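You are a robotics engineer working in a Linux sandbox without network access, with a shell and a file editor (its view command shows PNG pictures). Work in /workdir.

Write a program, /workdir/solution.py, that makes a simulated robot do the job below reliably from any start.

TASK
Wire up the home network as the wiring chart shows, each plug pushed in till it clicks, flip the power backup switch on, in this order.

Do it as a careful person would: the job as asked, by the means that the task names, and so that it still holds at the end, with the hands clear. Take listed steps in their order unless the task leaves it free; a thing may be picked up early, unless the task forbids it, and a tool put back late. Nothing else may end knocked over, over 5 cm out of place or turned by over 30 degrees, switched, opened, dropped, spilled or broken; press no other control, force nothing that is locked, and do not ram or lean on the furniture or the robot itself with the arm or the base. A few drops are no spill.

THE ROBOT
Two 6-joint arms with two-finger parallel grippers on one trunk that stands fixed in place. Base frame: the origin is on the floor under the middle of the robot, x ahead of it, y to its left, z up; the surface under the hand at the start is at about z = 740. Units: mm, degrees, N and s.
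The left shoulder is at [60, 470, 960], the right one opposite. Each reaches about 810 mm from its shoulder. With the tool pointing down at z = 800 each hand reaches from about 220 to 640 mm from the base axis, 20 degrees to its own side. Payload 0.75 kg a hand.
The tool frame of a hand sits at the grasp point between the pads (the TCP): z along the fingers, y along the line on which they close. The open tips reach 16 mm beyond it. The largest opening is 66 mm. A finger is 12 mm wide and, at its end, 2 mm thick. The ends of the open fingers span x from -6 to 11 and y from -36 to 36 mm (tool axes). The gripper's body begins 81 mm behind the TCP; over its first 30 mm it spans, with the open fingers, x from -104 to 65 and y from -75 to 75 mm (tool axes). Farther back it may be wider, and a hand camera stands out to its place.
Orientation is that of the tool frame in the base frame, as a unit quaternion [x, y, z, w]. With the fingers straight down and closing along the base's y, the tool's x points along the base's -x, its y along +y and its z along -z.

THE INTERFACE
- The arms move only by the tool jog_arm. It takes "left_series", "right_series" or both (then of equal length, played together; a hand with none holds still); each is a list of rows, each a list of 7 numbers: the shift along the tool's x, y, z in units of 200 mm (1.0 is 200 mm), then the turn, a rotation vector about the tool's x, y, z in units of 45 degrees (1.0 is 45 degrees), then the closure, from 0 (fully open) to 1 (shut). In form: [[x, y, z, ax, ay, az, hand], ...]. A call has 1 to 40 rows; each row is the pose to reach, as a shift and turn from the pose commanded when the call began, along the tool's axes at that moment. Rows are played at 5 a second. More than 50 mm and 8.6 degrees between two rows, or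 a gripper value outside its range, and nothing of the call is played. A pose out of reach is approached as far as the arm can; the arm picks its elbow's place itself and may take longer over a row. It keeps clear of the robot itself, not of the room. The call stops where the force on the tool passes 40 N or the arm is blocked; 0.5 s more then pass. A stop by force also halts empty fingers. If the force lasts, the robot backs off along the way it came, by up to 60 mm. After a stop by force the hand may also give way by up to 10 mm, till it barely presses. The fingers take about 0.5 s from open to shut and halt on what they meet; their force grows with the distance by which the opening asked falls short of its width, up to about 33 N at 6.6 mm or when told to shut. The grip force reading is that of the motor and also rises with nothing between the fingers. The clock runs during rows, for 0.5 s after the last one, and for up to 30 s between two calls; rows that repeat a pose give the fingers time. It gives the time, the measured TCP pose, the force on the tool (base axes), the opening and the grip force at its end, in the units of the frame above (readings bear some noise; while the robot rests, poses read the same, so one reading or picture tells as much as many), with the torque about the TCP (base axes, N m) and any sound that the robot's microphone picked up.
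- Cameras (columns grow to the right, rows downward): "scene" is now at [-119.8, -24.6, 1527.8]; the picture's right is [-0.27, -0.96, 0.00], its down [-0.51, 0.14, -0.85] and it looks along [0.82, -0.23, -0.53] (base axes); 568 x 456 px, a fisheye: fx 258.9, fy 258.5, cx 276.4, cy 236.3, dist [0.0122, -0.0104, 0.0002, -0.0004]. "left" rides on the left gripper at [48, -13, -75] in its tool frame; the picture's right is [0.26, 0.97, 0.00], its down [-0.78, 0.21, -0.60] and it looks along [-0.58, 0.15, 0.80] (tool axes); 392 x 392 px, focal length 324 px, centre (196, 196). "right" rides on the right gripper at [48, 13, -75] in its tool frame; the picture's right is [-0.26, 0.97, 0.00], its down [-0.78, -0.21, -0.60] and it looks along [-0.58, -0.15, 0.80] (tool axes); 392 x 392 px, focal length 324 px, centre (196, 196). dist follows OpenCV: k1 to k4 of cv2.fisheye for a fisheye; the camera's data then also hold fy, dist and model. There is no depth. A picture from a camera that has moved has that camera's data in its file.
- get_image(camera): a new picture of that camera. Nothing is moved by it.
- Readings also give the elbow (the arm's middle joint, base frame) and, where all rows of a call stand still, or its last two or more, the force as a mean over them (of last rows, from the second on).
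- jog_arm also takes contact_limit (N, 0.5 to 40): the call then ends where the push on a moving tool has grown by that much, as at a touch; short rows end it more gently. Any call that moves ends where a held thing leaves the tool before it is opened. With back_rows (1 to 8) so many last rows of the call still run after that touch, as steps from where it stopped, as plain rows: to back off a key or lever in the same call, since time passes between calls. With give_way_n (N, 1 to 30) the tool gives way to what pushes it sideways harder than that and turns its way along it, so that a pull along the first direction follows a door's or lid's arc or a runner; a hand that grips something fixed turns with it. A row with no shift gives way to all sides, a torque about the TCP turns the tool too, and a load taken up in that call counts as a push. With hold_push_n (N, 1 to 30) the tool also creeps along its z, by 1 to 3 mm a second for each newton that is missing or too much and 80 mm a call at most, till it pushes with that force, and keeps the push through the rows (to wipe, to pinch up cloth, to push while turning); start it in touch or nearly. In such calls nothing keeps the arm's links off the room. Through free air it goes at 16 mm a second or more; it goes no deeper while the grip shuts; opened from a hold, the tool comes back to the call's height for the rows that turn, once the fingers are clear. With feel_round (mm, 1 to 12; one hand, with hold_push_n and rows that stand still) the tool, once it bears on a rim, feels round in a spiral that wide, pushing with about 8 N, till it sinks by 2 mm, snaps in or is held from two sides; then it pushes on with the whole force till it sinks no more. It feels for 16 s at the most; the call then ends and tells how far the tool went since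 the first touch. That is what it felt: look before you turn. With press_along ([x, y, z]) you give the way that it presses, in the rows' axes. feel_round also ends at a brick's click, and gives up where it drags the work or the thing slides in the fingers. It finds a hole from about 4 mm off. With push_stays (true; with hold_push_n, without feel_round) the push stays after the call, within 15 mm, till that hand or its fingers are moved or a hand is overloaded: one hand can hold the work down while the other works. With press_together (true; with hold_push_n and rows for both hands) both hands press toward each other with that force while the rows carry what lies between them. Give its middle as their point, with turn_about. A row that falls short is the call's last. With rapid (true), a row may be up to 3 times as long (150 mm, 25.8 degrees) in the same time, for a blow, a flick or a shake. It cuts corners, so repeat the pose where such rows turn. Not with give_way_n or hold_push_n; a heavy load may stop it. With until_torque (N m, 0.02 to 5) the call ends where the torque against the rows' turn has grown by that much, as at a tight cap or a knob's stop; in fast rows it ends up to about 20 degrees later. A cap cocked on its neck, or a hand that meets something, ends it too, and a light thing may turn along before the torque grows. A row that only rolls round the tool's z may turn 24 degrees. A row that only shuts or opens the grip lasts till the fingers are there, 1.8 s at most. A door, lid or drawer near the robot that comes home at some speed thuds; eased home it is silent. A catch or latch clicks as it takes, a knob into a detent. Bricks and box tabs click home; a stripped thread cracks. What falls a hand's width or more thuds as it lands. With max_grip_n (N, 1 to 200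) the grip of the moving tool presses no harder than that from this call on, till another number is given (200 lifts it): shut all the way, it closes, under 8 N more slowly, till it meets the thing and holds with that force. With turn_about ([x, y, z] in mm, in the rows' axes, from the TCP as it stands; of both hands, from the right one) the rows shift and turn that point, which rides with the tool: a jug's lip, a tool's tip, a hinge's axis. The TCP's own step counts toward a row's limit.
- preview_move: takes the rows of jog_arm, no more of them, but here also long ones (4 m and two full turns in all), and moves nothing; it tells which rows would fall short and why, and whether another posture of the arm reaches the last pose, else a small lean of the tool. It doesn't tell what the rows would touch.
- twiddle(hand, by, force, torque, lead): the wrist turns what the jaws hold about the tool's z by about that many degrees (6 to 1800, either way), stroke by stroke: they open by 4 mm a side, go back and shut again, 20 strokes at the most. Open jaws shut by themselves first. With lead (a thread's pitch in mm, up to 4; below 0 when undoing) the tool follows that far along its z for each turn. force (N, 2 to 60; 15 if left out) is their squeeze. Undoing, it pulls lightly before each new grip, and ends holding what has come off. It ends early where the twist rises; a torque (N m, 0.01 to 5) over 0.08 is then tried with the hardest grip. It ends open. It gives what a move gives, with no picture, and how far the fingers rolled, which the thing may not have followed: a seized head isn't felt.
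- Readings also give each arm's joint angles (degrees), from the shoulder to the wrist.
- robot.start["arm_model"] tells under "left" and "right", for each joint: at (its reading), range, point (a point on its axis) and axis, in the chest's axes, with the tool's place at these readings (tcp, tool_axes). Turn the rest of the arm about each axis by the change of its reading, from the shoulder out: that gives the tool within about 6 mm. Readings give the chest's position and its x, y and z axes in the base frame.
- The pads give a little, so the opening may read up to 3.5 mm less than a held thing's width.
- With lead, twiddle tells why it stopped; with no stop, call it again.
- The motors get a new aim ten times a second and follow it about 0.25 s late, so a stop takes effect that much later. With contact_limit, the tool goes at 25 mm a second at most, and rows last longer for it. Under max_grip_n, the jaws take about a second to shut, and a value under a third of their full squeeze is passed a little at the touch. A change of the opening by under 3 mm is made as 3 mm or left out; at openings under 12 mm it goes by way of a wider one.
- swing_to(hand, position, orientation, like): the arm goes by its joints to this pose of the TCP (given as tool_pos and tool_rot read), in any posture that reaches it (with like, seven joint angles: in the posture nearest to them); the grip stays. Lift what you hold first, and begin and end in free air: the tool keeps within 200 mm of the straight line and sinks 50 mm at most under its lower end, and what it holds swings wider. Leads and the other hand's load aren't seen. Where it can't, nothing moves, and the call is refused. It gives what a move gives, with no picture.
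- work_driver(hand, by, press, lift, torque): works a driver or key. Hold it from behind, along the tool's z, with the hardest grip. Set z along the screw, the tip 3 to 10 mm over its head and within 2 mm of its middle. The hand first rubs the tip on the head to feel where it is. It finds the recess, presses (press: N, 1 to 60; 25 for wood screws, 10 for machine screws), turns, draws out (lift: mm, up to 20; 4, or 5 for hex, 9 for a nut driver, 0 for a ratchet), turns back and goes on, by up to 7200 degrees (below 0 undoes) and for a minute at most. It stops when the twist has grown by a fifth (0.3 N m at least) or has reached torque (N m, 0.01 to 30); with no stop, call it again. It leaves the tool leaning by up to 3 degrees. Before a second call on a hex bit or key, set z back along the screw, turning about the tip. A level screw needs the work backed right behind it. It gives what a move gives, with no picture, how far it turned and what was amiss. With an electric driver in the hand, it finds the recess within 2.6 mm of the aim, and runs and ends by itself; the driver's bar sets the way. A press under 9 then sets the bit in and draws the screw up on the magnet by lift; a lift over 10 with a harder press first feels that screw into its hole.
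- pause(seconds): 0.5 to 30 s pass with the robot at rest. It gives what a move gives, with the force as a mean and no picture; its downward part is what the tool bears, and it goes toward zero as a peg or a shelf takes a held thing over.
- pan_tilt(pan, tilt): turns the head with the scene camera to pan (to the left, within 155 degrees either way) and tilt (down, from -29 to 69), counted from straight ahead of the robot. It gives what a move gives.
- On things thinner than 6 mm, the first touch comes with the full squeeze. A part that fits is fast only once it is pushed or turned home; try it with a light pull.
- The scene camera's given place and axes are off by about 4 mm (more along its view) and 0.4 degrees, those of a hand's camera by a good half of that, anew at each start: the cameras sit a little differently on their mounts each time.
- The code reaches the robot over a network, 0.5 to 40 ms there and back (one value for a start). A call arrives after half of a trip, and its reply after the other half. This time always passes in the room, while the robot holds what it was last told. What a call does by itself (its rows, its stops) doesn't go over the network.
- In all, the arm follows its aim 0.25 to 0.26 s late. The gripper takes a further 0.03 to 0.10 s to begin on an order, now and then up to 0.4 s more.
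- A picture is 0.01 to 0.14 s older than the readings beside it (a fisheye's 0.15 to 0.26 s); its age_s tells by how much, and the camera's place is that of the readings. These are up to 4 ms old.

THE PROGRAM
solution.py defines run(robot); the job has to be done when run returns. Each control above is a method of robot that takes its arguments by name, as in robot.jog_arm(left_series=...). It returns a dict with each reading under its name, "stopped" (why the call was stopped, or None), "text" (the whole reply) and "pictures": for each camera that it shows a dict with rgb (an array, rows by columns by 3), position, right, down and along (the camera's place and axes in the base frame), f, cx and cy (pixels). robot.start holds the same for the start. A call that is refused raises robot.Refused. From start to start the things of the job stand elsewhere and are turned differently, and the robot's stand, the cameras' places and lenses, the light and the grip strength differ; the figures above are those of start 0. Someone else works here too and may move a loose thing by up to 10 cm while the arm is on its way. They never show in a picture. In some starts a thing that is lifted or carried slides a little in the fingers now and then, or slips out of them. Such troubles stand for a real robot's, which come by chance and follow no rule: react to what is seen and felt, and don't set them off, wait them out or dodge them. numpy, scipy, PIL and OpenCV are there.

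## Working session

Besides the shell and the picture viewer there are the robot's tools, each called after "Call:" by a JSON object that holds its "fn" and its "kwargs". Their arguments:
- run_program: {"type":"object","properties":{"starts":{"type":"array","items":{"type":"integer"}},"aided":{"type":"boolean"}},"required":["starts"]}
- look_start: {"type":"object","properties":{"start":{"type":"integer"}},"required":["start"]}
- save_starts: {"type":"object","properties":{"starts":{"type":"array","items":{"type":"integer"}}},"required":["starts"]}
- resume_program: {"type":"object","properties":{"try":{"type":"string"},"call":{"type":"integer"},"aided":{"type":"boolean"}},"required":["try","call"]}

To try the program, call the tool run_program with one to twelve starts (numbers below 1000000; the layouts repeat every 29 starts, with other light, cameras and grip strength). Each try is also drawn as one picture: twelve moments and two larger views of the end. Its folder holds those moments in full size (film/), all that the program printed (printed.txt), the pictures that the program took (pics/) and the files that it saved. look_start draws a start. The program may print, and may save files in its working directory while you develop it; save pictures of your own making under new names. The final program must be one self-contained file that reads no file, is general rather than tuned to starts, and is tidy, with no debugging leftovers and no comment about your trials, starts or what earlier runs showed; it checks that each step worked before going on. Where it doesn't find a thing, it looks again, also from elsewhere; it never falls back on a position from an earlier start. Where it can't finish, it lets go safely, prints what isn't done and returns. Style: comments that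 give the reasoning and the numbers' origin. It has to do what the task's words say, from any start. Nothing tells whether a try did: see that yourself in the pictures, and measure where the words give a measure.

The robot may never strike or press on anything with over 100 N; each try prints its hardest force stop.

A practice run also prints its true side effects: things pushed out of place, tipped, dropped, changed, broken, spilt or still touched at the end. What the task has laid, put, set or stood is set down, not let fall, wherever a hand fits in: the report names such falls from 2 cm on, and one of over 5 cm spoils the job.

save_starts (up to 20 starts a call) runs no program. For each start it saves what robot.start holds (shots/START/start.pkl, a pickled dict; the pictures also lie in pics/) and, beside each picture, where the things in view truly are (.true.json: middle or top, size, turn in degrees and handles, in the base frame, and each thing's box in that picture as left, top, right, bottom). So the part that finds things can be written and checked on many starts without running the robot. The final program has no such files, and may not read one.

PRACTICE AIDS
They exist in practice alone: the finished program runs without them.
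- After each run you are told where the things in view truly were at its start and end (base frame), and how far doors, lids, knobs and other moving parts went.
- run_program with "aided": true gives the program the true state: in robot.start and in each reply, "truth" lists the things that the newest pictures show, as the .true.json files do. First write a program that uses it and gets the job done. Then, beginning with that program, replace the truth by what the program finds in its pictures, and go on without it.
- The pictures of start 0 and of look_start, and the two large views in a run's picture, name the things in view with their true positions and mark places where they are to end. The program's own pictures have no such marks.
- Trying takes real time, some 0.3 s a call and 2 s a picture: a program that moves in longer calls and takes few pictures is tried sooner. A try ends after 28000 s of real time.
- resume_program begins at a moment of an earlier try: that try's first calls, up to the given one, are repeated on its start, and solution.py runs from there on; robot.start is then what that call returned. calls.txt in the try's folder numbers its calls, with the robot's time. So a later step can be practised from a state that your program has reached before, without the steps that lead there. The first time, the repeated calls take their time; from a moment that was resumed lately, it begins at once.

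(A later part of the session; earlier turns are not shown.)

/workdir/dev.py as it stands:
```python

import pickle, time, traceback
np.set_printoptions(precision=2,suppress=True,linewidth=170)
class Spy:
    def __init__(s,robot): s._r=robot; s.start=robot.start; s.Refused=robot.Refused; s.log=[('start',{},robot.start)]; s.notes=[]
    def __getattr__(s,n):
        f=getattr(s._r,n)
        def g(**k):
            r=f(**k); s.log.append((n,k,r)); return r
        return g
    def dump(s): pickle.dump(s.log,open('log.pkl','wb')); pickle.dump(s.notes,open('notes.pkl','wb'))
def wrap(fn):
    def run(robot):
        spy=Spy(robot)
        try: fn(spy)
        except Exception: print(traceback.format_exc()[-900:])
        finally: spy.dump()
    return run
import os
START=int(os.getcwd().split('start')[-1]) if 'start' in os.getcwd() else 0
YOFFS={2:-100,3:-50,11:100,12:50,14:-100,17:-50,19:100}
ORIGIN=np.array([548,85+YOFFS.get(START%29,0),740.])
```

Call:
{"fn": "run_program", "kwargs": {"starts": [0,29,58,87], "aided": true}}

```text
start 0: the program ran to its end; ended at 335 s after 385 calls; force stops 0; side effects: net yellow lead b is still touched; picture: runs/015_start0/film.png
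truly, at the start (base frame, mm): yellow network lead middle [392.0, 312.0, 743.0]; yellow network plug middle [526.0, 315.0, 746.0], turned -99.0 degrees; yellow network plug middle [515.0, 254.0, 746.0], turned -102.0 degrees; orange power lead middle [365.0, 107.0, 743.0]; orange power plug middle [456.0, 146.0, 746.0], turned -84.0 degrees; orange power plug middle [462.0, 85.0, 746.0], turned -84.0 degrees; black power lead middle [297.0, 338.0, 745.0]; black power plug middle [392.0, 361.0, 746.0], turned -91.0 degrees; black power plug middle [387.0, 338.0, 750.0], turned -71.0 degrees; blue network lead middle [290.0, -149.0, 743.0]; blue network plug middle [398.0, -131.0, 746.0], turned -97.0 degrees; blue network plug middle [391.0, -192.0, 746.0], turned -97.0 degrees; purple usb lead middle [396.0, -240.0, 743.0]; purple usb plug middle [505.0, -246.0, 745.0], turned -111.0 degrees; green audio lead middle [390.0, -56.0, 743.0]; green audio plug middle [507.0, -28.0, 745.0], turned -91.0 degrees
truly, at the end (base frame, mm): yellow network lead middle [396.0, 348.0, 751.0]; yellow network plug middle [525.0, 315.0, 746.0], turned -105.0 degrees; yellow network plug middle [510.0, 389.0, 781.0], turned -90.0 degrees; orange power lead middle [365.0, 107.0, 743.0]; black power lead middle [300.0, 353.0, 745.0]; blue network lead middle [290.0, -149.0, 743.0]; blue network plug middle [391.0, -192.0, 746.0], turned -97.0 degrees; purple usb lead middle [396.0, -240.0, 743.0]; purple usb plug middle [483.0, -304.0, 745.0], turned -111.0 degrees; green audio lead middle [390.0, -56.0, 743.0]; blue tape gun middle [412.0, 614.0, 769.0], turned 10.0 degrees; memory module middle [400.0, -615.0, 769.0], turned -90.0 degrees; memory module middle [444.0, -615.0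, 769.0], turned -90.0 degrees; network card middle [484.0, -612.0, 778.0], turned -90.0 degrees; graphics card middle [540.0, -614.0, 782.0], turned -90.0 degrees; slotted foam holder middle [518.0, -615.0, 754.0], turned -90.0 degrees
truly, parts that move: power backup switch turns from -11 (shut) to 11 (open) degrees: -11 at the start, -11 to -11 on the way, -11 at the end
(0, 0) [-0.3 -0.1 -0.2] snap 1.2/7 1.8/9 2.9/10 3.6/9 4.3/14 5.6/10 7.2/15 7.6/14 8.2/18 9.0/22 9.2/23 12.9/17 [12.  0.  0.  0.] [ 0.4 -0.2  0.1] [-17.2, 0.8, 1.1]
(1.2, 0) [ 0.9  0.5 -0.1] snap -0.7/7 0.2/8 2.0/8 2.4/10 3.4/11 4.3/13 6.2/12 6.7/14 7.5/15 7.8/14 8.0/16 8.4/20 8.8/21 11.4/19 13.3/21 [14.  0.  0.  0.] [-0.4 -0.3  0.3] [-20.7, -1.2, -1.7]
(0, 1.2) [-0.   1.5  0.1] snap -0.1/8 0.2/7 1.3/6 2.6/6 3.2/9 3.6/11 4.6/14 6.2/14 6.8/11 7.4/12 7.8/16 8.0/19 8.4/20 8.6/22 9.0/22 10.8/22 13.2/21 [12.  0.  1.  1.] [ 0.6 -0.4  1.1] [-21.1, 1.7, -10.1]
(0, -1.2) [ 0.3 -0.8 -0.2] snap -0.8/6 0.4/8 1.6/11 1.8/10 2.6/10 3.8/9 4.1/12 6.3/10 7.1/17 7.4/19 8.2/20 8.9/26 11.1/18 12.7/16 [12.  0. -0. -2.] [-0.1 -0.7 -1.8] [-16.3, 0.3, 0.3]
(-1.2, 0) [-1.7  0.3 -0.2] snap 0.3/8 1.6/8 2.2/9 3.0/11 4.3/9 5.7/10 6.9/13 7.5/16 8.7/18 9.4/23 9.3/24 12.7/18 [12.  0.  0.  0.] [ 0.1 -0.3  0.2] [-18.0, 3.0, 1.5]
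(0, 2) [ 0.2  2.4 -0.1] stuck 0.1/4 0.6/6 1.4/8 2.2/10 3.4/12 4.6/13 5.1/12 5.4/11 6.3/12 6.6/15 7.4/19 7.7/24 8.0/23 8.2/23 8.5/23 8.7/28 9.0/29 [8. 0. 0. 2.] [ 0.4 -0.3  1.8] [-29.4, 0.9, -9.4]
(0, -2) [-0.5 -2.  -0.1] face 0.5/8 0.8/6 1.6/10 1.6/16 [ 2.  0. -2.  0.] [-0.  -0.4 -0.4] [-16.0, 1.5, 5.0]
(2, 0) [ 3.2 -0.8 -0.2] face -1.0/6 0.3/11 0.2/10 0.3/15 [ 0.  3. -1.  0.] [-0.4 -0.6 -0.4] [-15.2, 3.3, 3.9]
(0, 0) [0.3 0.6 0.1] snap 0.2/7 1.9/8 2.7/10 3.9/11 4.6/13 6.4/10 7.1/13 8.1/16 8.7/20 9.6/15 10.7/16 13.2/16 [12.  0.  0.  0.] [ 0.7 -0.3  0.2] [-16.5, 2.0, 3.6]

start 29: the program ran to its end; ended at 247 s after 305 calls; force stops 0; side effects: net orange lead a is still touched; picture: runs/015_start29/film.png
truly, at the start (base frame, mm): yellow network lead middle [392.0, 312.0, 743.0]; yellow network plug middle [526.0, 315.0, 746.0], turned -99.0 degrees; yellow network plug middle [515.0, 254.0, 746.0], turned -102.0 degrees; orange power lead middle [365.0, 107.0, 743.0]; orange power plug middle [456.0, 147.0, 746.0], turned -84.0 degrees; orange power plug middle [462.0, 85.0, 746.0], turned -84.0 degrees; black power lead middle [297.0, 338.0, 745.0]; black power plug middle [392.0, 361.0, 746.0], turned -91.0 degrees; black power plug middle [386.0, 339.0, 750.0], turned -71.0 degrees; blue network lead middle [290.0, -149.0, 743.0]; blue network plug middle [398.0, -131.0, 746.0], turned -97.0 degrees; blue network plug middle [391.0, -192.0, 746.0], turned -97.0 degrees; purple usb lead middle [396.0, -240.0, 743.0]; green audio lead middle [390.0, -56.0, 743.0]; green audio plug middle [507.0, -28.0, 745.0], turned -91.0 degrees; green audio plug middle [506.0, -90.0, 745.0], turned -91.0 degrees
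truly, at the end (base frame, mm): yellow network lead middle [392.0, 312.0, 743.0]; yellow network plug middle [515.0, 254.0, 746.0], turned -102.0 degrees; orange power lead middle [406.0, 122.0, 752.0]; orange power plug middle [500.0, 152.0, 776.0], turned -90.0 degrees; black power lead middle [297.0, 338.0, 745.0]; blue network lead middle [290.0, -149.0, 743.0]; blue network plug middle [391.0, -192.0, 746.0], turned -97.0 degrees; purple usb lead middle [396.0, -240.0, 743.0]; purple usb plug middle [483.0, -304.0, 745.0], turned -111.0 degrees; green audio lead middle [390.0, -56.0, 743.0]; power backup switch middle [606.0, 245.0, 811.0], turned to -11.0 degrees (shut -11.0, open 11.0); wiring chart middle [786.0, 43.0, 923.0], turned -92.0 degrees; memory module middle [400.0, -615.0, 769.0], turned -90.0 degrees; memory module middle [444.0, -615.0, 769.0], turned -90.0 degrees; network card middle [484.0, -612.0, 778.0], turned -90.0 degrees; graphics card middle [540.0, -614.0, 782.0], turned -90.0 degrees
truly, parts that move: power backup switch turns from -11 (shut) to 11 (open) degrees: -11 at the start, -11 to -11 on the way, -11 at the end
(0, 0) [-0.1  0.1  0. ] face 0.2/8 0.4/8 0.8/15 1.0/15 [1. 0. 0. 0.] [-0.  -0.1 -0.2] [-15.2, 9.5, 6.6]
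(1.2, 0) [ 0.3 -0.  -0. ] face 0.0/8 0.1/9 1.2/10 1.6/12 [1. 0. 0. 0.] [ 0.5 -0.3 -0.1] [-11.8, 6.6, 1.9]
(0, 1.2) [-0.2  0.8  0.3] face -0.7/7 0.4/10 1.1/12 1.6/12 2.2/10 [2. 0. 0. 0.] [ 0.2 -0.1 -0.2] [-10.3, 5.8, 3.2]
(0, -1.2) [ 0.3 -2.   0.1] face -0.5/7 0.6/10 1.1/12 1.4/14 [ 1.  0. -1. -1.] [ 0.3 -0.4 -1.1] [-14.2, 8.1, 3.6]
(-1.2, 0) [-1.3  0.1  0.2] face -0.4/8 -0.0/8 0.1/11 [0. 0. 0. 0.] [-0.  -0.3 -0.2] [-11.1, 8.3, 3.0]
(0, 2) [ 0.9  1.6 -0. ] face 0.6/7 0.4/12 1.3/10 1.4/10 [ 1.  0. -0.  1.] [0.5 0.2 0.8] [-10.4, 5.3, 0.9]
(0, -2) [ 0.2 -1.4 -0. ] face -0.3/8 -0.2/11 0.0/16 [-0.  0. -1. -1.] [-0.2 -0.6 -1.4] [-15.7, 7.3, 9.8]
(2, 0) [ 4.2 -1.1  0.2] face -0.2/8 0.4/10 1.1/10 1.7/10 [2. 0. 0. 0.] [-0.4 -0.2 -0.1] [-10.3, 5.9, 2.9]
(0, 0) [-0.3  0.5 -0.1] face -1.0/8 0.4/7 0.9/3 1.0/10 [1. 0. 0. 0.] [-0.3 -0.6 -0.4] [-10.0, 6.7, 3.0]

start 58: the program ran to its end; ended at 239 s after 299 calls; force stops 0; side effects: net purple lead a is still touched; picture: runs/015_start58/film.png
truly, at the start (base frame, mm): yellow network lead middle [392.0, 312.0, 743.0]; yellow network plug middle [526.0, 315.0, 746.0], turned -99.0 degrees; yellow network plug middle [515.0, 254.0, 746.0], turned -102.0 degrees; orange power lead middle [365.0, 107.0, 743.0]; orange power plug middle [456.0, 146.0, 746.0], turned -84.0 degrees; orange power plug middle [462.0, 85.0, 746.0], turned -84.0 degrees; black power lead middle [297.0, 338.0, 745.0]; black power plug middle [392.0, 361.0, 746.0], turned -91.0 degrees; black power plug middle [387.0, 338.0, 750.0], turned -71.0 degrees; blue network lead middle [290.0, -149.0, 743.0]; blue network plug middle [398.0, -131.0, 746.0], turned -97.0 degrees; blue network plug middle [391.0, -192.0, 746.0],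 turned -97.0 degrees; purple usb lead middle [396.0, -240.0, 743.0]; purple usb plug middle [483.0, -304.0, 745.0], turned -111.0 degrees; green audio lead middle [390.0, -56.0, 743.0]; green audio plug middle [507.0, -28.0, 745.0], turned -91.0 degrees
truly, at the end (base frame, mm): yellow network lead middle [392.0, 312.0, 743.0]; yellow network plug middle [526.0, 315.0, 746.0], turned -99.0 degrees; yellow network plug middle [515.0, 254.0, 746.0], turned -102.0 degrees; orange power lead middle [365.0, 107.0, 743.0]; orange power plug middle [456.0, 146.0, 746.0], turned -84.0 degrees; orange power plug middle [462.0, 85.0, 746.0], turned -84.0 degrees; black power lead middle [297.0, 338.0, 745.0]; black power plug middle [392.0, 361.0, 746.0], turned -91.0 degrees; black power plug middle [387.0, 338.0, 750.0], turned -71.0 degrees; blue network lead middle [290.0, -149.0, 743.0]; purple usb lead middle [392.0, -242.0, 752.0]; purple usb plug middle [501.0, -214.0, 778.0], turned -90.0 degrees; green audio lead middle [390.0, -56.0, 743.0]; power backup switch middle [606.0, 245.0, 811.0], turned to -11.0 degrees (shut -11.0, open 11.0); blue tape gun middle [412.0, 614.0, 769.0], turned 10.0 degrees; wiring chart middle [786.0, 43.0, 923.0], turned -92.0 degrees
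truly, parts that move: power backup switch turns from -11 (shut) to 11 (open) degrees: -11 at the start, -11 to -11 on the way, -11 at the end
(0, 0) [ 0.1 -0.1 -0. ] face -1.0/6 -0.7/7 0.4/9 0.8/15 [0. 1. 0. 0.] [ 0.2 -0.3 -0.2] [-14.8, -6.7, 5.2]
(1.2, 0) [1.3 0.  0.1] face -0.9/7 -0.1/8 0.3/10 0.4/12 [ 0.  1. -0.  1.] [-0.   0.1  0.6] [-12.3, -6.6, 4.9]
(0, 1.2) [-0.   0.5  0.3] face -0.2/6 0.4/9 0.9/11 1.6/11 [1. 0. 1. 1.] [-0.  -0.2  0.6] [-10.8, -5.2, 1.8]
(0, -1.2) [-0.3 -1.  -0. ] face -0.7/7 1.0/11 1.5/13 1.9/14 2.2/20 [2. 0. 0. 0.] [-0.4 -0.4 -0.3] [-20.4, -10.3, 10.2]
(-1.2, 0) [-1.1 -0.2  0. ] face -0.4/8 0.7/8 1.2/8 1.8/11 2.4/14 [2. 0. 0. 0.] [-0.1 -0.  -0.1] [-14.3, -5.6, 4.0]
(0, 2) [0.2 1.5 0.1] face 0.6/9 0.5/9 1.0/10 [0. 0. 0. 2.] [0.6 0.2 1.6] [-9.8, -5.5, 0.5]
(0, -2) [ 0.  -2.5 -0. ] face -0.2/9 -0.2/10 -0.1/11 [-1.  0. -3.  1.] [0.4 0.2 0.7] [-11.2, -5.6, 2.8]
(2, 0) [ 2.1  0.1 -0. ] face -0.8/8 0.1/6 0.1/11 0.2/12 [ 0.  2. -1.  0.] [-0.6 -0.7 -0.4] [-12.1, -6.0, 2.5]
(0, 0) [-0.6 -0.1  0.1] face -0.1/7 1.3/10 1.8/13 2.2/15 [2. 1. 0. 0.] [-0.5 -0.4 -0.4] [-15.4, -7.1, 6.7]

start 87: the program ran to its end; ended at 314 s after 356 calls; force stops 0; side effects: net green lead b is still touched; picture: runs/015_start87/film.png
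truly, at the start (base frame, mm): yellow network lead middle [392.0, 312.0, 743.0]; yellow network plug middle [526.0, 315.0, 746.0], turned -99.0 degrees; yellow network plug middle [515.0, 254.0, 746.0], turned -102.0 degrees; orange power lead middle [365.0, 107.0, 743.0]; orange power plug middle [456.0, 146.0, 746.0], turned -84.0 degrees; orange power plug middle [462.0, 85.0, 746.0], turned -84.0 degrees; black power lead middle [297.0, 338.0, 745.0]; black power plug middle [392.0, 361.0, 746.0], turned -91.0 degrees; black power plug middle [387.0, 338.0, 750.0], turned -71.0 degrees; blue network lead middle [290.0, -149.0, 743.0]; blue network plug middle [398.0, -131.0, 746.0], turned -97.0 degrees; blue network plug middle [391.0, -192.0, 746.0], turned -97.0 degrees; purple usb lead middle [396.0, -240.0, 743.0]; purple usb plug middle [505.0, -246.0, 745.0], turned -111.0 degrees; green audio lead middle [390.0, -56.0, 743.0]; green audio plug middle [507.0, -28.0, 745.0], turned -91.0 degrees
truly, at the end (base frame, mm): yellow network lead middle [392.0, 312.0, 743.0]; yellow network plug middle [526.0, 315.0, 746.0], turned -99.0 degrees; yellow network plug middle [515.0, 254.0, 746.0], turned -102.0 degrees; orange power lead middle [365.0, 107.0, 743.0]; orange power plug middle [456.0, 146.0, 746.0], turned -84.0 degrees; orange power plug middle [462.0, 85.0, 746.0], turned -84.0 degrees; black power lead middle [297.0, 338.0, 745.0]; black power plug middle [392.0, 361.0, 746.0], turned -91.0 degrees; black power plug middle [387.0, 338.0, 750.0], turned -71.0 degrees; blue network lead middle [290.0, -150.0, 743.0]; blue network plug middle [391.0, -192.0, 746.0], turned -97.0 degrees; purple usb lead middle [396.0, -240.0, 743.0]; green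 audio lead middle [393.0, -93.0, 751.0]; green audio plug middle [507.0, -135.0, 775.0], turned -90.0 degrees; power backup switch middle [606.0, 245.0, 811.0], turned to -11.0 degrees (shut -11.0, open 11.0); wiring chart middle [786.0, 43.0, 923.0], turned -92.0 degrees
truly, parts that move: power backup switch turns from -11 (shut) to 11 (open) degrees: -11 at the start, -11 to -11 on the way, -11 at the end
(0, 0) [-0.1  0.1 -0. ] snap -0.5/7 1.0/7 2.0/8 2.9/9 3.4/9 4.3/9 6.2/10 7.1/11 8.5/16 9.1/13 9.7/12 9.9/13 10.2/15 13.1/12 [13.  0.  0.  0.] [0.2 0.  0.4] [-12.4, -1.5, -0.7]
(1.2, 0) [1.2 0.3 0. ] face -0.3/8 1.2/8 1.3/11 1.4/14 [1. 1. 0. 0.] [-0.1 -1.1 -0.5] [-14.2, -10.7, 5.0]
(0, 1.2) [-0.7  1.   0.1] stuck 0.6/5 1.0/6 2.4/6 2.7/7 3.2/11 3.7/12 4.6/10 4.8/10 6.2/12 7.1/13 7.9/14 8.3/17 8.9/17 9.1/17 9.2/17 9.7/19 10.2/22 11.2/21 12.2/25 12.6/25 [12.  0.  1.  1.] [ 0.3 -0.7  1.2] [-25.4, -3.3, -11.3]
(0, -1.2) [-0.1 -1.9  0. ] snap -0.3/7 0.3/7 2.3/8 3.5/11 4.4/10 4.9/13 7.6/10 8.4/15 9.3/18 9.5/16 10.0/20 10.2/22 13.4/15 [13.  0.  0. -1.] [-0.1 -0.9 -0.6] [-14.9, -5.8, 3.0]
(-1.2, 0) [-0.9 -0.3 -0.1] stuck 1.0/7 1.9/8 3.1/8 3.4/8 4.0/11 4.5/7 7.3/5 7.4/7 7.6/11 7.7/11 7.9/12 8.3/15 9.0/18 9.2/17 10.2/22 10.5/22 [10.  0.  0.  0.] [ 0.2 -0.6  0.1] [-22.2, -1.0, -3.9]
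(0, 2) [0.7 1.9 0. ] face -0.9/5 0.2/7 0.9/8 1.1/10 [1. 0. 1. 0.] [-0.  -0.3 -0.1] [-9.5, -5.9, 0.6]
(0, -2) [-0.3 -1.9 -0.1] face -1.0/6 0.5/8 0.7/8 0.8/13 [ 1.  0. -1.  0.] [-0.6 -0.5 -0.2] [-13.4, -8.6, 4.8]
(2, 0) [ 2.8 -0.5 -0.1] face -0.4/7 0.7/6 0.8/9 0.9/16 [1. 2. 0. 0.] [-0.5 -0.7 -0.5] [-15.6, -12.4, 6.5]
(0, 0) [ 0.4 -0.1 -0. ] snap -0.8/7 0.5/7 2.1/9 2.8/8 3.6/10 4.3/11 5.1/14 7.5/7 7.9/13 8.5/16 8.9/16 9.6/20 10.2/23 12.5/18 [13.  0.  0.  0.] [-0.5  0.1  0.1] [-17.6, -4.6, -1.7]
```

```bash
cd /workdir && ls && cat build.sh && cat src/p0_head.py
```

```text
ba.py
ba2.pkl
ba2.py
ba3.py
base.py
boot.pkl
boot.py
build.sh
core.py
data.py
dev.py
e0.py
e1.py
e2.py
e3.py
e4.py
e5.py
exp.py
fing.pkl
fing.py
fing2.py
kfit.py
kfit2.py
kin.py
l1.txt
l2.txt
lag.pkl
lag.py
loc.py
loc1.py
model.pkl
mos.py
pics
plot.py
poses.pkl
runs
sfm.py
sfm0.pkl
sfm1.pkl
shots
solution.py
src
start0
t1.py
t2.py
tools.py
v
vec.py
#!/bin/bash
cd /workdir; cat src/p*.py > core.py
if [ -n "$1" ]; then cat core.py dev.py $1 > solution.py; else cp core.py solution.py; fi
"""Wire up the home network as its chart shows, then switch the power backup on.

The arms' readings are off by several degrees, while a socket leaves about a millimetre of play.
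So the row of devices serves as the measuring rod: every hand picture that shows it tells where
that camera truly is, and from many such pictures each arm learns its own joint offsets.  Plugs
are found by colour, measured again in the fingers, lined up with their sockets and pushed home.

Lengths are in mm, angles in degrees unless said otherwise, poses are 4 x 4 matrices.  All work is
done in the row frame: its origin is on the table under the middle of the router's front, x points
into the sockets, y to the left and z up.
"""
from collections import namedtuple

import cv2
import numpy as np
from scipy.spatial.transform import Rotation

cv2.setNumThreads(1)

# ------------------------------------------------------------------------------------------------
# The things of the job.  Their sizes were measured by triangulation in hand pictures; where the
# row stands and where the leads lie is found anew in the pictures.
# ------------------------------------------------------------------------------------------------
TABLE_Z = 740.0                 # the table top in the base frame, from the robot's description
BOARD = 18.0                    # thickness of the board that carries the devices
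SOCKET_Z = 40.0                 # all sockets are at this height above the table

# Middle, size, grey of case and print, then the print: on top (word, mm behind the front, height,
# width) and on the front (word, y of the socket under it, its kind, height, width).
Device = namedtuple('Device', 'y width depth height grey ink top front')
DEVICES = {
    'modem': Device(280, 100, 90, 45, .80, .10, [('MODEM', 26.5, 13.9, 75.2)],
                    [('LAN', 24, 'net', 8.9, 24.6), ('9V', -24, 'dc', 8.7, 14.7)]),
    'power backup': Device(160, 110, 100, 52, .15, .80,
                           [('POWER', 33.4, 12.6, 65.9), ('BACKUP', 14.2, 12.6, 74.4)],
                           [('9V', 25, 'dc', 8.7, 14.7), ('12V', -25, 'dc', 8.9, 21.6)]),
    'router': Device(0, 180, 110, 45, .85, .10, [('ROUTER', 32.3, 22.8, 137.6)],
                     [('12V', 66, 'dc', 8.9, 21.6), ('WAN', 22, 'net', 8.2, 28.6),
                      ('LAN 1', -22, 'net', 7.9, 33.7), ('LAN 2', -66, 'net', 7.9, 33.7)]),
    'mini computer': Device(-175, 140, 120, 52, .35, .85,
                            [('MINI', 39.2, 13.6, 37.8), ('COMPUTER', 18.2, 13.4, 108.6)],
                            [('LAN', 44, 'net', 8.9, 24.6), ('USB', 0, 'usb', 8.65, 24.8),
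                             ('AUDIO', -44, 'jack', 7.6, 34.5)]),
    'desktop disk': Device(-300, 80, 120, 48, .28, .85,
                           [('DESKTOP', 35.5, 9.35, 61.5), ('DISK', 21.3, 9.3, 30.2)],
                           [('USB', 0, 'usb', 8.65, 24.8)]),
    'desk speaker': Device(-392.5, 75, 80, 100, .28, .85,
                           [('DESK', 25.6, 9.1, 32.5), ('SPEAKER', 12.5, 9.0, 57.4)],
                           [('IN', 0, 'jack', 9.2, 11.2)]),
}
HOLES = {'net': (12.9, 9.1), 'usb': (13.0, 5.5), 'dc': (6.5, 6.5), 'jack': (4.5, 4.5)}
SOCKET_Y = {(name, word): d.y + y for name, d in DEVICES.items() for word, y, *_ in d.front}

# The wiring chart: each lead's colour, its kind of plug and the two sockets that it joins.
CHART = {
    'yellow': ('net', ('modem', 'LAN'), ('router', 'WAN')),
    'orange': ('dc', ('modem', '9V'), ('power backup', '9V')),
    'black': ('dc', ('power backup', '12V'), ('router', '12V')),
    'blue': ('net', ('router', 'LAN 1'), ('mini computer', 'LAN')),
    'purple': ('usb', ('mini computer', 'USB'), ('desktop disk', 'USB')),
    'green': ('jack', ('mini computer', 'AUDIO'), ('desk speaker', 'IN')),
}


# ------------------------------------------------------------------------------------------------
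# Poses and pictures
# ------------------------------------------------------------------------------------------------
FOCAL, PIXELS = 324.2, 392      # the hand cameras
CENTRE = (PIXELS - 1) / 2


def pose(place=(0, 0, 0), axes=np.eye(3)):
    T = np.eye(4)
    T[:3, :3], T[:3, 3] = axes, place
    return T


def turn(x=0.0, y=0.0, z=0.0):
    """The rotation with this rotation vector."""
    return cv2.Rodrigues(np.radians([x, y, z], dtype=float))[0]


def rotation_vector(axes):
    return Rotation.from_matrix(axes).as_rotvec(degrees=True)


def inverse(T):
    return pose(-T[:3, :3].T @ T[:3, 3], T[:3, :3].T)


def apply(T, points):
    return np.asarray(points, float) @ T[:3, :3].T + T[:3, 3]


def difference(A, B):
    """The shift and the turn that take pose B to pose A, in the axes that both are given in."""
    return np.r_[A[:3, 3] - B[:3, 3], rotation_vector(A[:3, :3] @ B[:3, :3].T)]


def moved(T, step):
    """Pose T shifted by step[:3] and turned about its own origin by step[3:]."""
    return pose(T[:3, 3] + step[:3], turn(*step[3:]) @ T[:3, :3])


def tool_pose(place, yaw=0.0, pitch=0.0):
    """Fingers down and closing along y, then pitched to point forward, then turned about z."""
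    return pose(place, turn(z=yaw) @ turn(y=-pitch) @ np.diag([-1.0, 1.0, -1.0]))


def project(camera, points):
    """Pixels of points in a hand camera whose axes are right, down and along."""
    q = (np.asarray(points, float) - camera[:3, 3]) @ camera[:3, :3]
    return FOCAL * q[..., :2] / np.maximum(q[..., 2:], 1.0) + CENTRE


def rays(camera, pixels):
    flat = (np.asarray(pixels, float) - CENTRE) / FOCAL
    return np.concatenate([flat, np.ones_like(flat[..., :1])], -1) @ camera[:3, :3].T


def sample(image, pixels, outside=0.0):
    """Values of an image at a 2-D array of fractional pixels."""
    return cv2.remap(image, np.asarray(pixels, np.float32), None, cv2.INTER_LINEAR,
                     borderMode=cv2.BORDER_CONSTANT, borderValue=(outside,) * 4)


def grey(rgb):
    return cv2.cvtColor(rgb, cv2.COLOR_RGB2GRAY).astype(np.float32) / 255


def fill(mask, pixels, value=1):
    cv2.fillPoly(mask, [np.round(np.clip(pixels, -4000, 4000) * 4).astype(np.int32)], value,
                 shift=2)


def robust_fit(residuals, start, prior, sigma, scales):
    """Gauss-Newton on residuals(x) with outliers damped and x held near the prior.

    There is one round for each of the scales: residuals well over it count as outliers.
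    """
    x = np.array(start, float)
    stiffness = np.diag(1 / np.square(sigma))
    for scale in scales:
        error = residuals(x)
        slope = np.column_stack([(residuals(x + d) - error) / .01 for d in .01 * np.eye(len(x))])
        weighted = slope.T / (scale ** 2 + error ** 2)
        x -= np.linalg.solve(weighted @ slope + stiffness,
                             weighted @ error + stiffness @ (x - prior))
    return x
```

```bash
cd /workdir && cat src/p1_row.py
```

```text
# ------------------------------------------------------------------------------------------------
# A drawing of the row, to be laid over pictures
# ------------------------------------------------------------------------------------------------
# The bold sans-serif of the labels as pen strokes on a cap height of 100: advance, left and right
# end of the ink, strokes.  A point marked ~ is the control point of a curve.
GLYPHS = {
    'A': (105, 3, 102, '13,-3 52,108|53,108 92,-3|26,33 79,33'),
    'B': (105, 10, 99, '20,0 20,100|20,92 56,92 ~82,92 82,72 ~82,52 56,52 20,52'
                       '|58,52 ~88,52 88,30 ~88,8 58,8 20,8'),
    'C': (105, 6, 101, '89,72 ~82,93 56,93 ~17,93 17,50 ~17,7 56,7 ~81,7 91,30'),
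    'D': (105, 10, 99, '20,0 20,100|20,92 48,92 ~88,92 88,50 ~88,8 50,8 20,8'),
    'E': (97, 10, 90, '20,0 20,100|20,92 90,92|20,51 78,51|20,8 90,8'),
    'I': (40, 10, 31, '20,0 20,100'),
    'K': (105, 10, 104, '20,0 20,100|26,42 90,104|50,58 94,-4'),
    'L': (89, 10, 84, '20,0 20,100|20,8 90,8'),
    'M': (121, 10, 111, '19,0 19,100|27,100 60,0 94,100|102,100 102,0'),
    'N': (105, 10, 95, '19,0 19,100|24,100 82,0|86,0 86,100'),
    'O': (113, 6, 107, '56,93 ~17,93 17,50 ~17,7 56,7 ~96,7 96,50 ~96,93 56,93'),
    'P': (97, 10, 92, '20,0 20,100|20,92 53,92 ~81,92 81,68 ~81,43 54,43 20,43'),
    'R': (105, 10, 102, '20,0 20,100|20,92 58,92 ~85,92 85,69 ~85,46 58,46 20,46|62,46 92,-3'),
    'S': (97, 4, 91, '78,77 ~74,93 49,93 ~19,93 19,73 ~19,58 49,52 ~81,46 81,28 ~81,7 48,7 '
                     '~20,7 15,24'),
    'T': (89, 2, 87, '44,0 44,100|0,92 90,92'),
    'U': (105, 9, 96, '19,100 19,40 ~19,7 52,7 ~86,7 86,40 86,100'),
    'V': (97, 1, 96, '11,103 48,-3 86,103'),
    'W': (137, 0, 137, '10,103 38,-3 68,103 99,-3 127,103'),
    '1': (81, 9, 77, '44,0 44,100|42,95 14,77|5,7 80,7'),
    '2': (81, 5, 75, '16,76 ~19,93 41,93 ~64,93 64,72 ~64,60 42,43 ~20,27 14,7 80,7'),
    '9': (81, 5, 75, '65,62 ~60,41 38,41 ~15,41 15,67 ~15,93 39,93 ~65,93 65,51 ~65,7 39,7 '
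                     '~22,7 18,19'),
    ' ': (40, 0, 0, ''),
}
TEXELS = 4                      # per mm; a little finer than the closest picture resolves
Face = namedtuple('Face', 'corner across down texture')


def lettering(word):
    """The ink of a word as a 0/1 image, cut to its extent."""
    letters = []
    for letter in word:
        advance, left, right, strokes = GLYPHS[letter]
        ink = np.zeros((130, advance), np.uint8)
        for stroke in filter(None, strokes.split('|')):
            line, control = [], None
            for token in stroke.split():
                point = np.array(token.lstrip('~').split(','), float)
                if token[0] == '~':
                    control = point
                elif control is None:
                    line.append(point)
                else:
                    t = np.linspace(0, 1, 9)[1:, None]
                    line.extend((1 - t) ** 2 * line[-1] + 2 * t * (1 - t) * control + t * t * point)
                    control = None
            # Stretching by 1.3 makes the level strokes thinner than the upright ones, as in print.
            line = np.array(line) * [1, -1.3] + [-.5, 129.5]
            cv2.polylines(ink, [np.round(line * 8).astype(np.int32)], False, 1, 20, shift=3)
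        ink[:, :left] = ink[:, right:] = 0
        letters.append(ink)
    ink = np.hstack(letters)
    used = np.flatnonzero(ink.any(0))
    return ink[:, used[0]:used[-1] + 1].astype(np.float32)


def paint(texture, ink, y, up, width, height, shade):
    """Prints ink with its middle y left of the texture's middle and `up` from its lower edge."""
    size = (round(2 * width * TEXELS), round(2 * height * TEXELS))
    ink = cv2.GaussianBlur(np.pad(cv2.resize(ink, size, interpolation=cv2.INTER_AREA), 4), (0, 0), .8)
    scale = np.array([width, height]) * TEXELS / size
    middle = np.array([texture.shape[1] / 2 - y * TEXELS, texture.shape[0] - up * TEXELS]) - .5
    place = np.c_[np.diag(scale), middle - scale * (np.array(ink.shape[::-1]) - 1) / 2]
    texture += (shade - texture) * cv2.warpAffine(ink, place, texture.shape[::-1])


def row_boxes():
    """The board and the devices, each as a list of textured faces."""
    def plain(shade, rows=1, columns=1):
        return np.full((round(rows * TEXELS), round(columns * TEXELS)), shade, np.float32)

    def box(corner, width, depth, height, front, top, side):
        corner = np.array(corner, float)
        deep, across, down = np.diag([depth, -width, -height]).astype(float)
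        return [Face(corner, across, down, front), Face(corner + deep, across, -deep, top),
                Face(corner + deep, -deep, down, side), Face(corner + across, deep, down, side)]

    disc = (np.hypot(*np.mgrid[-99.5:100, -99.5:100]) < 100).astype(np.float32)
    boxes = [box((4.7, 338, BOARD), 776, 110, BOARD, plain(.25), plain(.3), plain(.25))]
    for name, d in DEVICES.items():
        # Light comes from above, so fronts are darker than tops, and sides darker still.
        front, top = plain(.75 * d.grey, d.height, d.width), plain(1.05 * d.grey, d.depth, d.width)
        for word, behind, height, width in d.top:
            paint(top, lettering(word), 0, behind, width, height, d.ink)
        up = SOCKET_Z - BOARD
        for word, y, kind, height, width in d.front:
            paint(front, lettering(word), y, up + 16.3, width, height, .75 * d.ink)
            shape = disc if kind in ('dc', 'jack') else np.ones((8, 8), np.float32)
            paint(front, shape, y, up, *np.add(HOLES[kind], 1.5), .45)      # the light rim
            paint(front, shape, y, up, *HOLES[kind], .12)
        if name == 'desk speaker':
            paint(front, disc, 0, up + 49.6, 50, 50, .08)                   # cone and dust cap
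            paint(front, disc, 0, up + 49.6, 15, 15, .2)
        boxes.append(box((0, d.y + d.width / 2, BOARD + d.height), d.width, d.depth, d.height,
                         front, top, plain(.6 * d.grey)))
    return boxes


ROW = row_boxes()


def draw_row(camera):
    """The row as a hand camera would see it: grey picture and depth (0 beside the row)."""
    size = 2 * PIXELS           # drawn at twice the size against jagged edges
    lens = np.array([[2 * FOCAL, 0, (size - 1) / 2], [0, 2 * FOCAL, (size - 1) / 2], [0, 0, 1]])
    eye, axes = camera[:3, 3], camera[:3, :3]
    picture = np.full((size, size), .5, np.float32)
    number = np.zeros((size, size), np.uint8)
    planes = [np.zeros(3)]
    far_first = sorted(ROW[1:], key=lambda b: -abs((b[0].corner + b[0].across / 2 - eye)[1]))
    for corner, across, down, texture in sum(ROW[:1] + far_first, []):
        normal = np.cross(down, across)
        if normal @ (eye - corner) <= 0:
            continue
        quad = (corner + np.array([0 * down, across, across + down, down]) - eye) @ axes
        ahead = []              # the outline, cut off 10 mm in front of the lens
        for a, b in zip(quad, np.roll(quad, -1, 0)):
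            if a[2] > 10:
                ahead.append(a)
            if (a[2] > 10) != (b[2] > 10):
                ahead.append(a + (b - a) * (10 - a[2]) / (b[2] - a[2]))
        if len(ahead) < 3:
            continue
        outline = np.array(ahead) @ lens.T
        outline = outline[:, :2] / outline[:, 2:]
        x0, y0 = np.clip(outline.min(0).astype(int), 0, size)
        x1, y1 = np.clip(outline.max(0).astype(int) + 2, 0, size)
        if x1 <= x0 or y1 <= y0:
            continue
        u, v = across / texture.shape[1], down / texture.shape[0]
        warp = (np.array([[1, 0, -x0], [0, 1, -y0], [0, 0, 1]]) @ lens @ axes.T
                @ np.c_[u, v, corner - eye + (u + v) / 2])
        shown = cv2.warpPerspective(np.ones(texture.shape, np.uint8), warp, (x1 - x0, y1 - y0),
                                    flags=cv2.INTER_NEAREST) > 0
        if quad[:, 2].min() <= 10:      # what lies behind the lens would come out mirrored
            inside = np.zeros(shown.shape, np.uint8)
            cv2.fillConvexPoly(inside, np.round(outline - [x0, y0]).astype(np.int32), 1)
            shown &= cv2.dilate(inside, None) > 0
        np.copyto(picture[y0:y1, x0:x1], where=shown, src=cv2.warpPerspective(
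            texture, warp, (x1 - x0, y1 - y0), borderMode=cv2.BORDER_REPLICATE))
        number[y0:y1, x0:x1][shown] = len(planes)
        planes.append(normal @ axes / (normal @ (corner - eye)))
    nearness = (np.array(planes, np.float32)[number[::2, ::2]] * PIXEL_RAYS).sum(-1)
    return (cv2.resize(picture, (PIXELS, PIXELS), interpolation=cv2.INTER_AREA),
            np.where(nearness > 0, 1 / np.maximum(nearness, 1e-6), 0))


PIXEL_RAYS = rays(pose(), np.stack(np.mgrid[:PIXELS, :PIXELS][::-1], -1)).astype(np.float32)


# ------------------------------------------------------------------------------------------------
# Where a camera is, judged by the row
# ------------------------------------------------------------------------------------------------
Patch = namedtuple('Patch', 'point pixel scores grain')
Fix = namedtuple('Fix', 'camera information count')


def compare_patches(picture, usable, camera, reach, half):
    """Correlates small patches of the drawing with the picture, up to `reach` pixels around."""
    drawing, depth = draw_row(camera)
    drawing = cv2.GaussianBlur(drawing, (0, 0), 1.0)
    picture = np.pad(cv2.GaussianBlur(picture, (0, 0), .7), reach, mode='edge')
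    gx, gy = cv2.Sobel(drawing, -1, 1, 0) / 8, cv2.Sobel(drawing, -1, 0, 1) / 8
    window = (2 * half + 1,) * 2
    xx, xy, yy = (cv2.blur(g, window) for g in (gx * gx, gx * gy, gy * gy))
    good = cv2.erode((usable & (depth > 0)).astype(np.uint8), np.ones(window), borderValue=0) > 0
    good &= xx + yy > 1e-4      # a plain patch matches anywhere
    patches = []
    for y, x in np.argwhere(good[::half, ::half]) * half:
        scores = cv2.matchTemplate(
            picture[y - half:y + half + 2 * reach + 1, x - half:x + half + 2 * reach + 1],
            drawing[y - half:y + half + 1, x - half:x + half + 1], cv2.TM_CCOEFF_NORMED)
        grain = np.array([[xx[y, x], xy[y, x]], [xy[y, x], yy[y, x]]]) / (xx[y, x] + yy[y, x])
        patches.append(Patch(apply(camera, PIXEL_RAYS[y, x] * depth[y, x]), np.array([x, y]),
                             scores, grain))
    return patches


def best_matches(patches, around, radius, least):
    """Points of the row, their pixels and 2 x 2 weights (an edge tells nothing along itself)."""
    found = []
    for point, pixel, scores, grain in patches:
        reach = len(scores) // 2
        dy, dx = np.ogrid[-reach:reach + 1, -reach:reach + 1]
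        off = ((dx - around[0]) ** 2 + (dy - around[1]) ** 2) / radius ** 2
        j, i = np.unravel_index(np.argmax(np.where(off <= 1, scores - .05 * off, -1)), scores.shape)
        if scores[j, i] < least or not (0 < i < 2 * reach and 0 < j < 2 * reach):
            continue
        s = scores[j - 1:j + 2, i - 1:i + 2].astype(float)      # a paraboloid gives the fraction
        mixed = (s[2, 2] + s[0, 0] - s[0, 2] - s[2, 0]) / 4
        bend = np.array([[s[1, 2] + s[1, 0] - 2 * s[1, 1], mixed],
                         [mixed, s[2, 1] + s[0, 1] - 2 * s[1, 1]]])
        fraction = np.linalg.solve(2e-3 * np.eye(2) - bend,
                                   np.array([s[1, 2] - s[1, 0], s[2, 1] - s[0, 1]]) / 2)
        if np.abs(fraction).max() < 1.5:
            strength, directions = np.linalg.eigh(grain)
            weight = (directions * np.sqrt(np.clip(strength - .08, 0, None))).T
            found.append((point, pixel + [i - reach, j - reach] + fraction,
                          weight * min(1, np.sqrt(.05 / (1.001 - scores[j, i])))))
    return [np.array(column) for column in zip(*found)]


def fit_camera(matches, camera, expected, doubt, scatter):
    """The camera pose that fits the matches, held to the expected one within doubt (mm, deg)."""
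    points, pixels, weights = matches
    stiffness = np.diag(1 / np.repeat(doubt, 3) ** 2.0)
    for k in range(10):
        arm = points - camera[:3, 3]
        q = arm @ camera[:3, :3]
        error = np.einsum('nij,nj->ni', weights, project(camera, points) - pixels)
        miss = np.linalg.norm(error, axis=1)
        # Patches overlap by half, so each bit of the picture is counted four times.
        trust = 1 / np.hypot(1, miss / (scatter * max(1, 8 * .6 ** k))) / scatter / 2
        lens = np.concatenate([np.eye(2) * np.ones((len(q), 1, 1)),
                               -(q[:, :2] / q[:, 2:])[:, :, None]], 2) * FOCAL / q[:, 2:, None]
        by_point = weights @ lens @ camera[:3, :3].T
        slope = np.concatenate([-by_point, np.radians(np.cross(by_point, arm[:, None]))], 2)
        slope = (slope * trust[:, None, None]).reshape(-1, 6)
        information = slope.T @ slope
        pull = slope.T @ (error * trust[:, None]).ravel() + stiffness @ difference(camera, expected)
        camera = moved(camera, -np.linalg.solve(information + stiffness, pull))
    return Fix(camera, information, int((miss < 2 * scatter).sum()))


def locate_camera(rgb, usable, expected, doubt, reach):
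    """A Fix of the camera in the row frame, or None where too little of the row is matched."""
    picture = grey(rgb)
    patches = compare_patches(picture, usable, expected, reach, 14 if reach > 20 else 9)
    if len(patches) < 4:
        return None
    # A wrong pose mostly shifts the whole picture, so the patches vote on one common shift.
    votes = sum(cv2.dilate(np.clip(p.scores - .4, 0, None) ** 2, np.ones((7, 7)))
                * (.05 + np.linalg.eigvalsh(p.grain)[0]) for p in patches)
    shift = np.array(cv2.minMaxLoc(cv2.GaussianBlur(np.float32(votes), (0, 0), 3))[3]) - reach
    matches = best_matches(patches, shift, min(12, reach), .6)
    fix = Fix(expected, None, 0)
    for scatter, reach in [(1.5, 8), (.6, 4), (.3, 0)][0 if reach > 20 else 1:]:
        if not matches or len(matches[0]) < 4:
            return None
        fix = fit_camera(matches, fix.camera, expected, doubt, scatter)
        if reach:
            patches = compare_patches(picture, usable, fix.camera, reach, 8)
            matches = best_matches(patches, (0, 0), reach, .75)
    return fix if fix.count >= max(4, .2 * len(patches)) else None


def find_row(shot):
    """The row's pose in the base frame from a scene picture, and how well it matches (0 to 1).

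    The fisheye picture is turned into that of a hand camera aimed at the table; the drawing is
    slid over it, moved to where it fits best, and drawn again from there.
    """
    eye = np.array(shot['position'])
    row = pose((550, 0, TABLE_Z))       # the search begins straight ahead at arm's length
    along = (row[:3, 3] - eye) / np.linalg.norm(row[:3, 3] - eye)
    right = np.cross(along, [0, 0, 1]) / np.linalg.norm(along[:2])
    camera = pose(eye, np.c_[right, np.cross(along, right), along])
    q = PIXEL_RAYS @ camera[:3, :3].T @ np.c_[shot['right'], shot['down'], shot['along']]
    off_axis = np.hypot(q[..., 0], q[..., 1]) + 1e-9
    angle = np.arctan2(off_axis, q[..., 2])
    angle *= 1 + sum(k * angle ** (2 * n + 2) for n, k in enumerate(shot['dist']))
    picture = sample(grey(shot['rgb']), q[..., :2] * (angle / off_axis)[..., None]
                     * [shot['f'], shot['fy']] + [shot['cx'] - .5, shot['cy'] - .5], .5)
    picture = np.pad(picture, 60, mode='edge')
    for yaw_step in (6, 3, 1.5, .7):
        tries = []
        for yaw in np.arange(-2, 3) * yaw_step:
            trial = row @ pose(axes=turn(z=yaw))
            drawing, depth = draw_row(inverse(trial) @ camera)
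            x, y, w, h = cv2.boundingRect((depth > 0).astype(np.uint8))
            x, y = max(x - 4, 0), max(y - 4, 0)
            drawing = cv2.GaussianBlur(drawing, (0, 0), 1.0)[y:y + h + 8, x:x + w + 8]
            _, score, _, at = cv2.minMaxLoc(cv2.matchTemplate(picture, drawing, cv2.TM_CCOEFF_NORMED))
            middle = apply(trial, (30, -45, 60))
            ray = rays(camera, project(camera, middle) + at - [x + 60, y + 60])
            tries.append((score, pose(eye + ray * (middle - eye)[2] / ray[2] - middle) @ trial))
        score, row = max(tries, key=lambda t: t[0])
    return row, score
```

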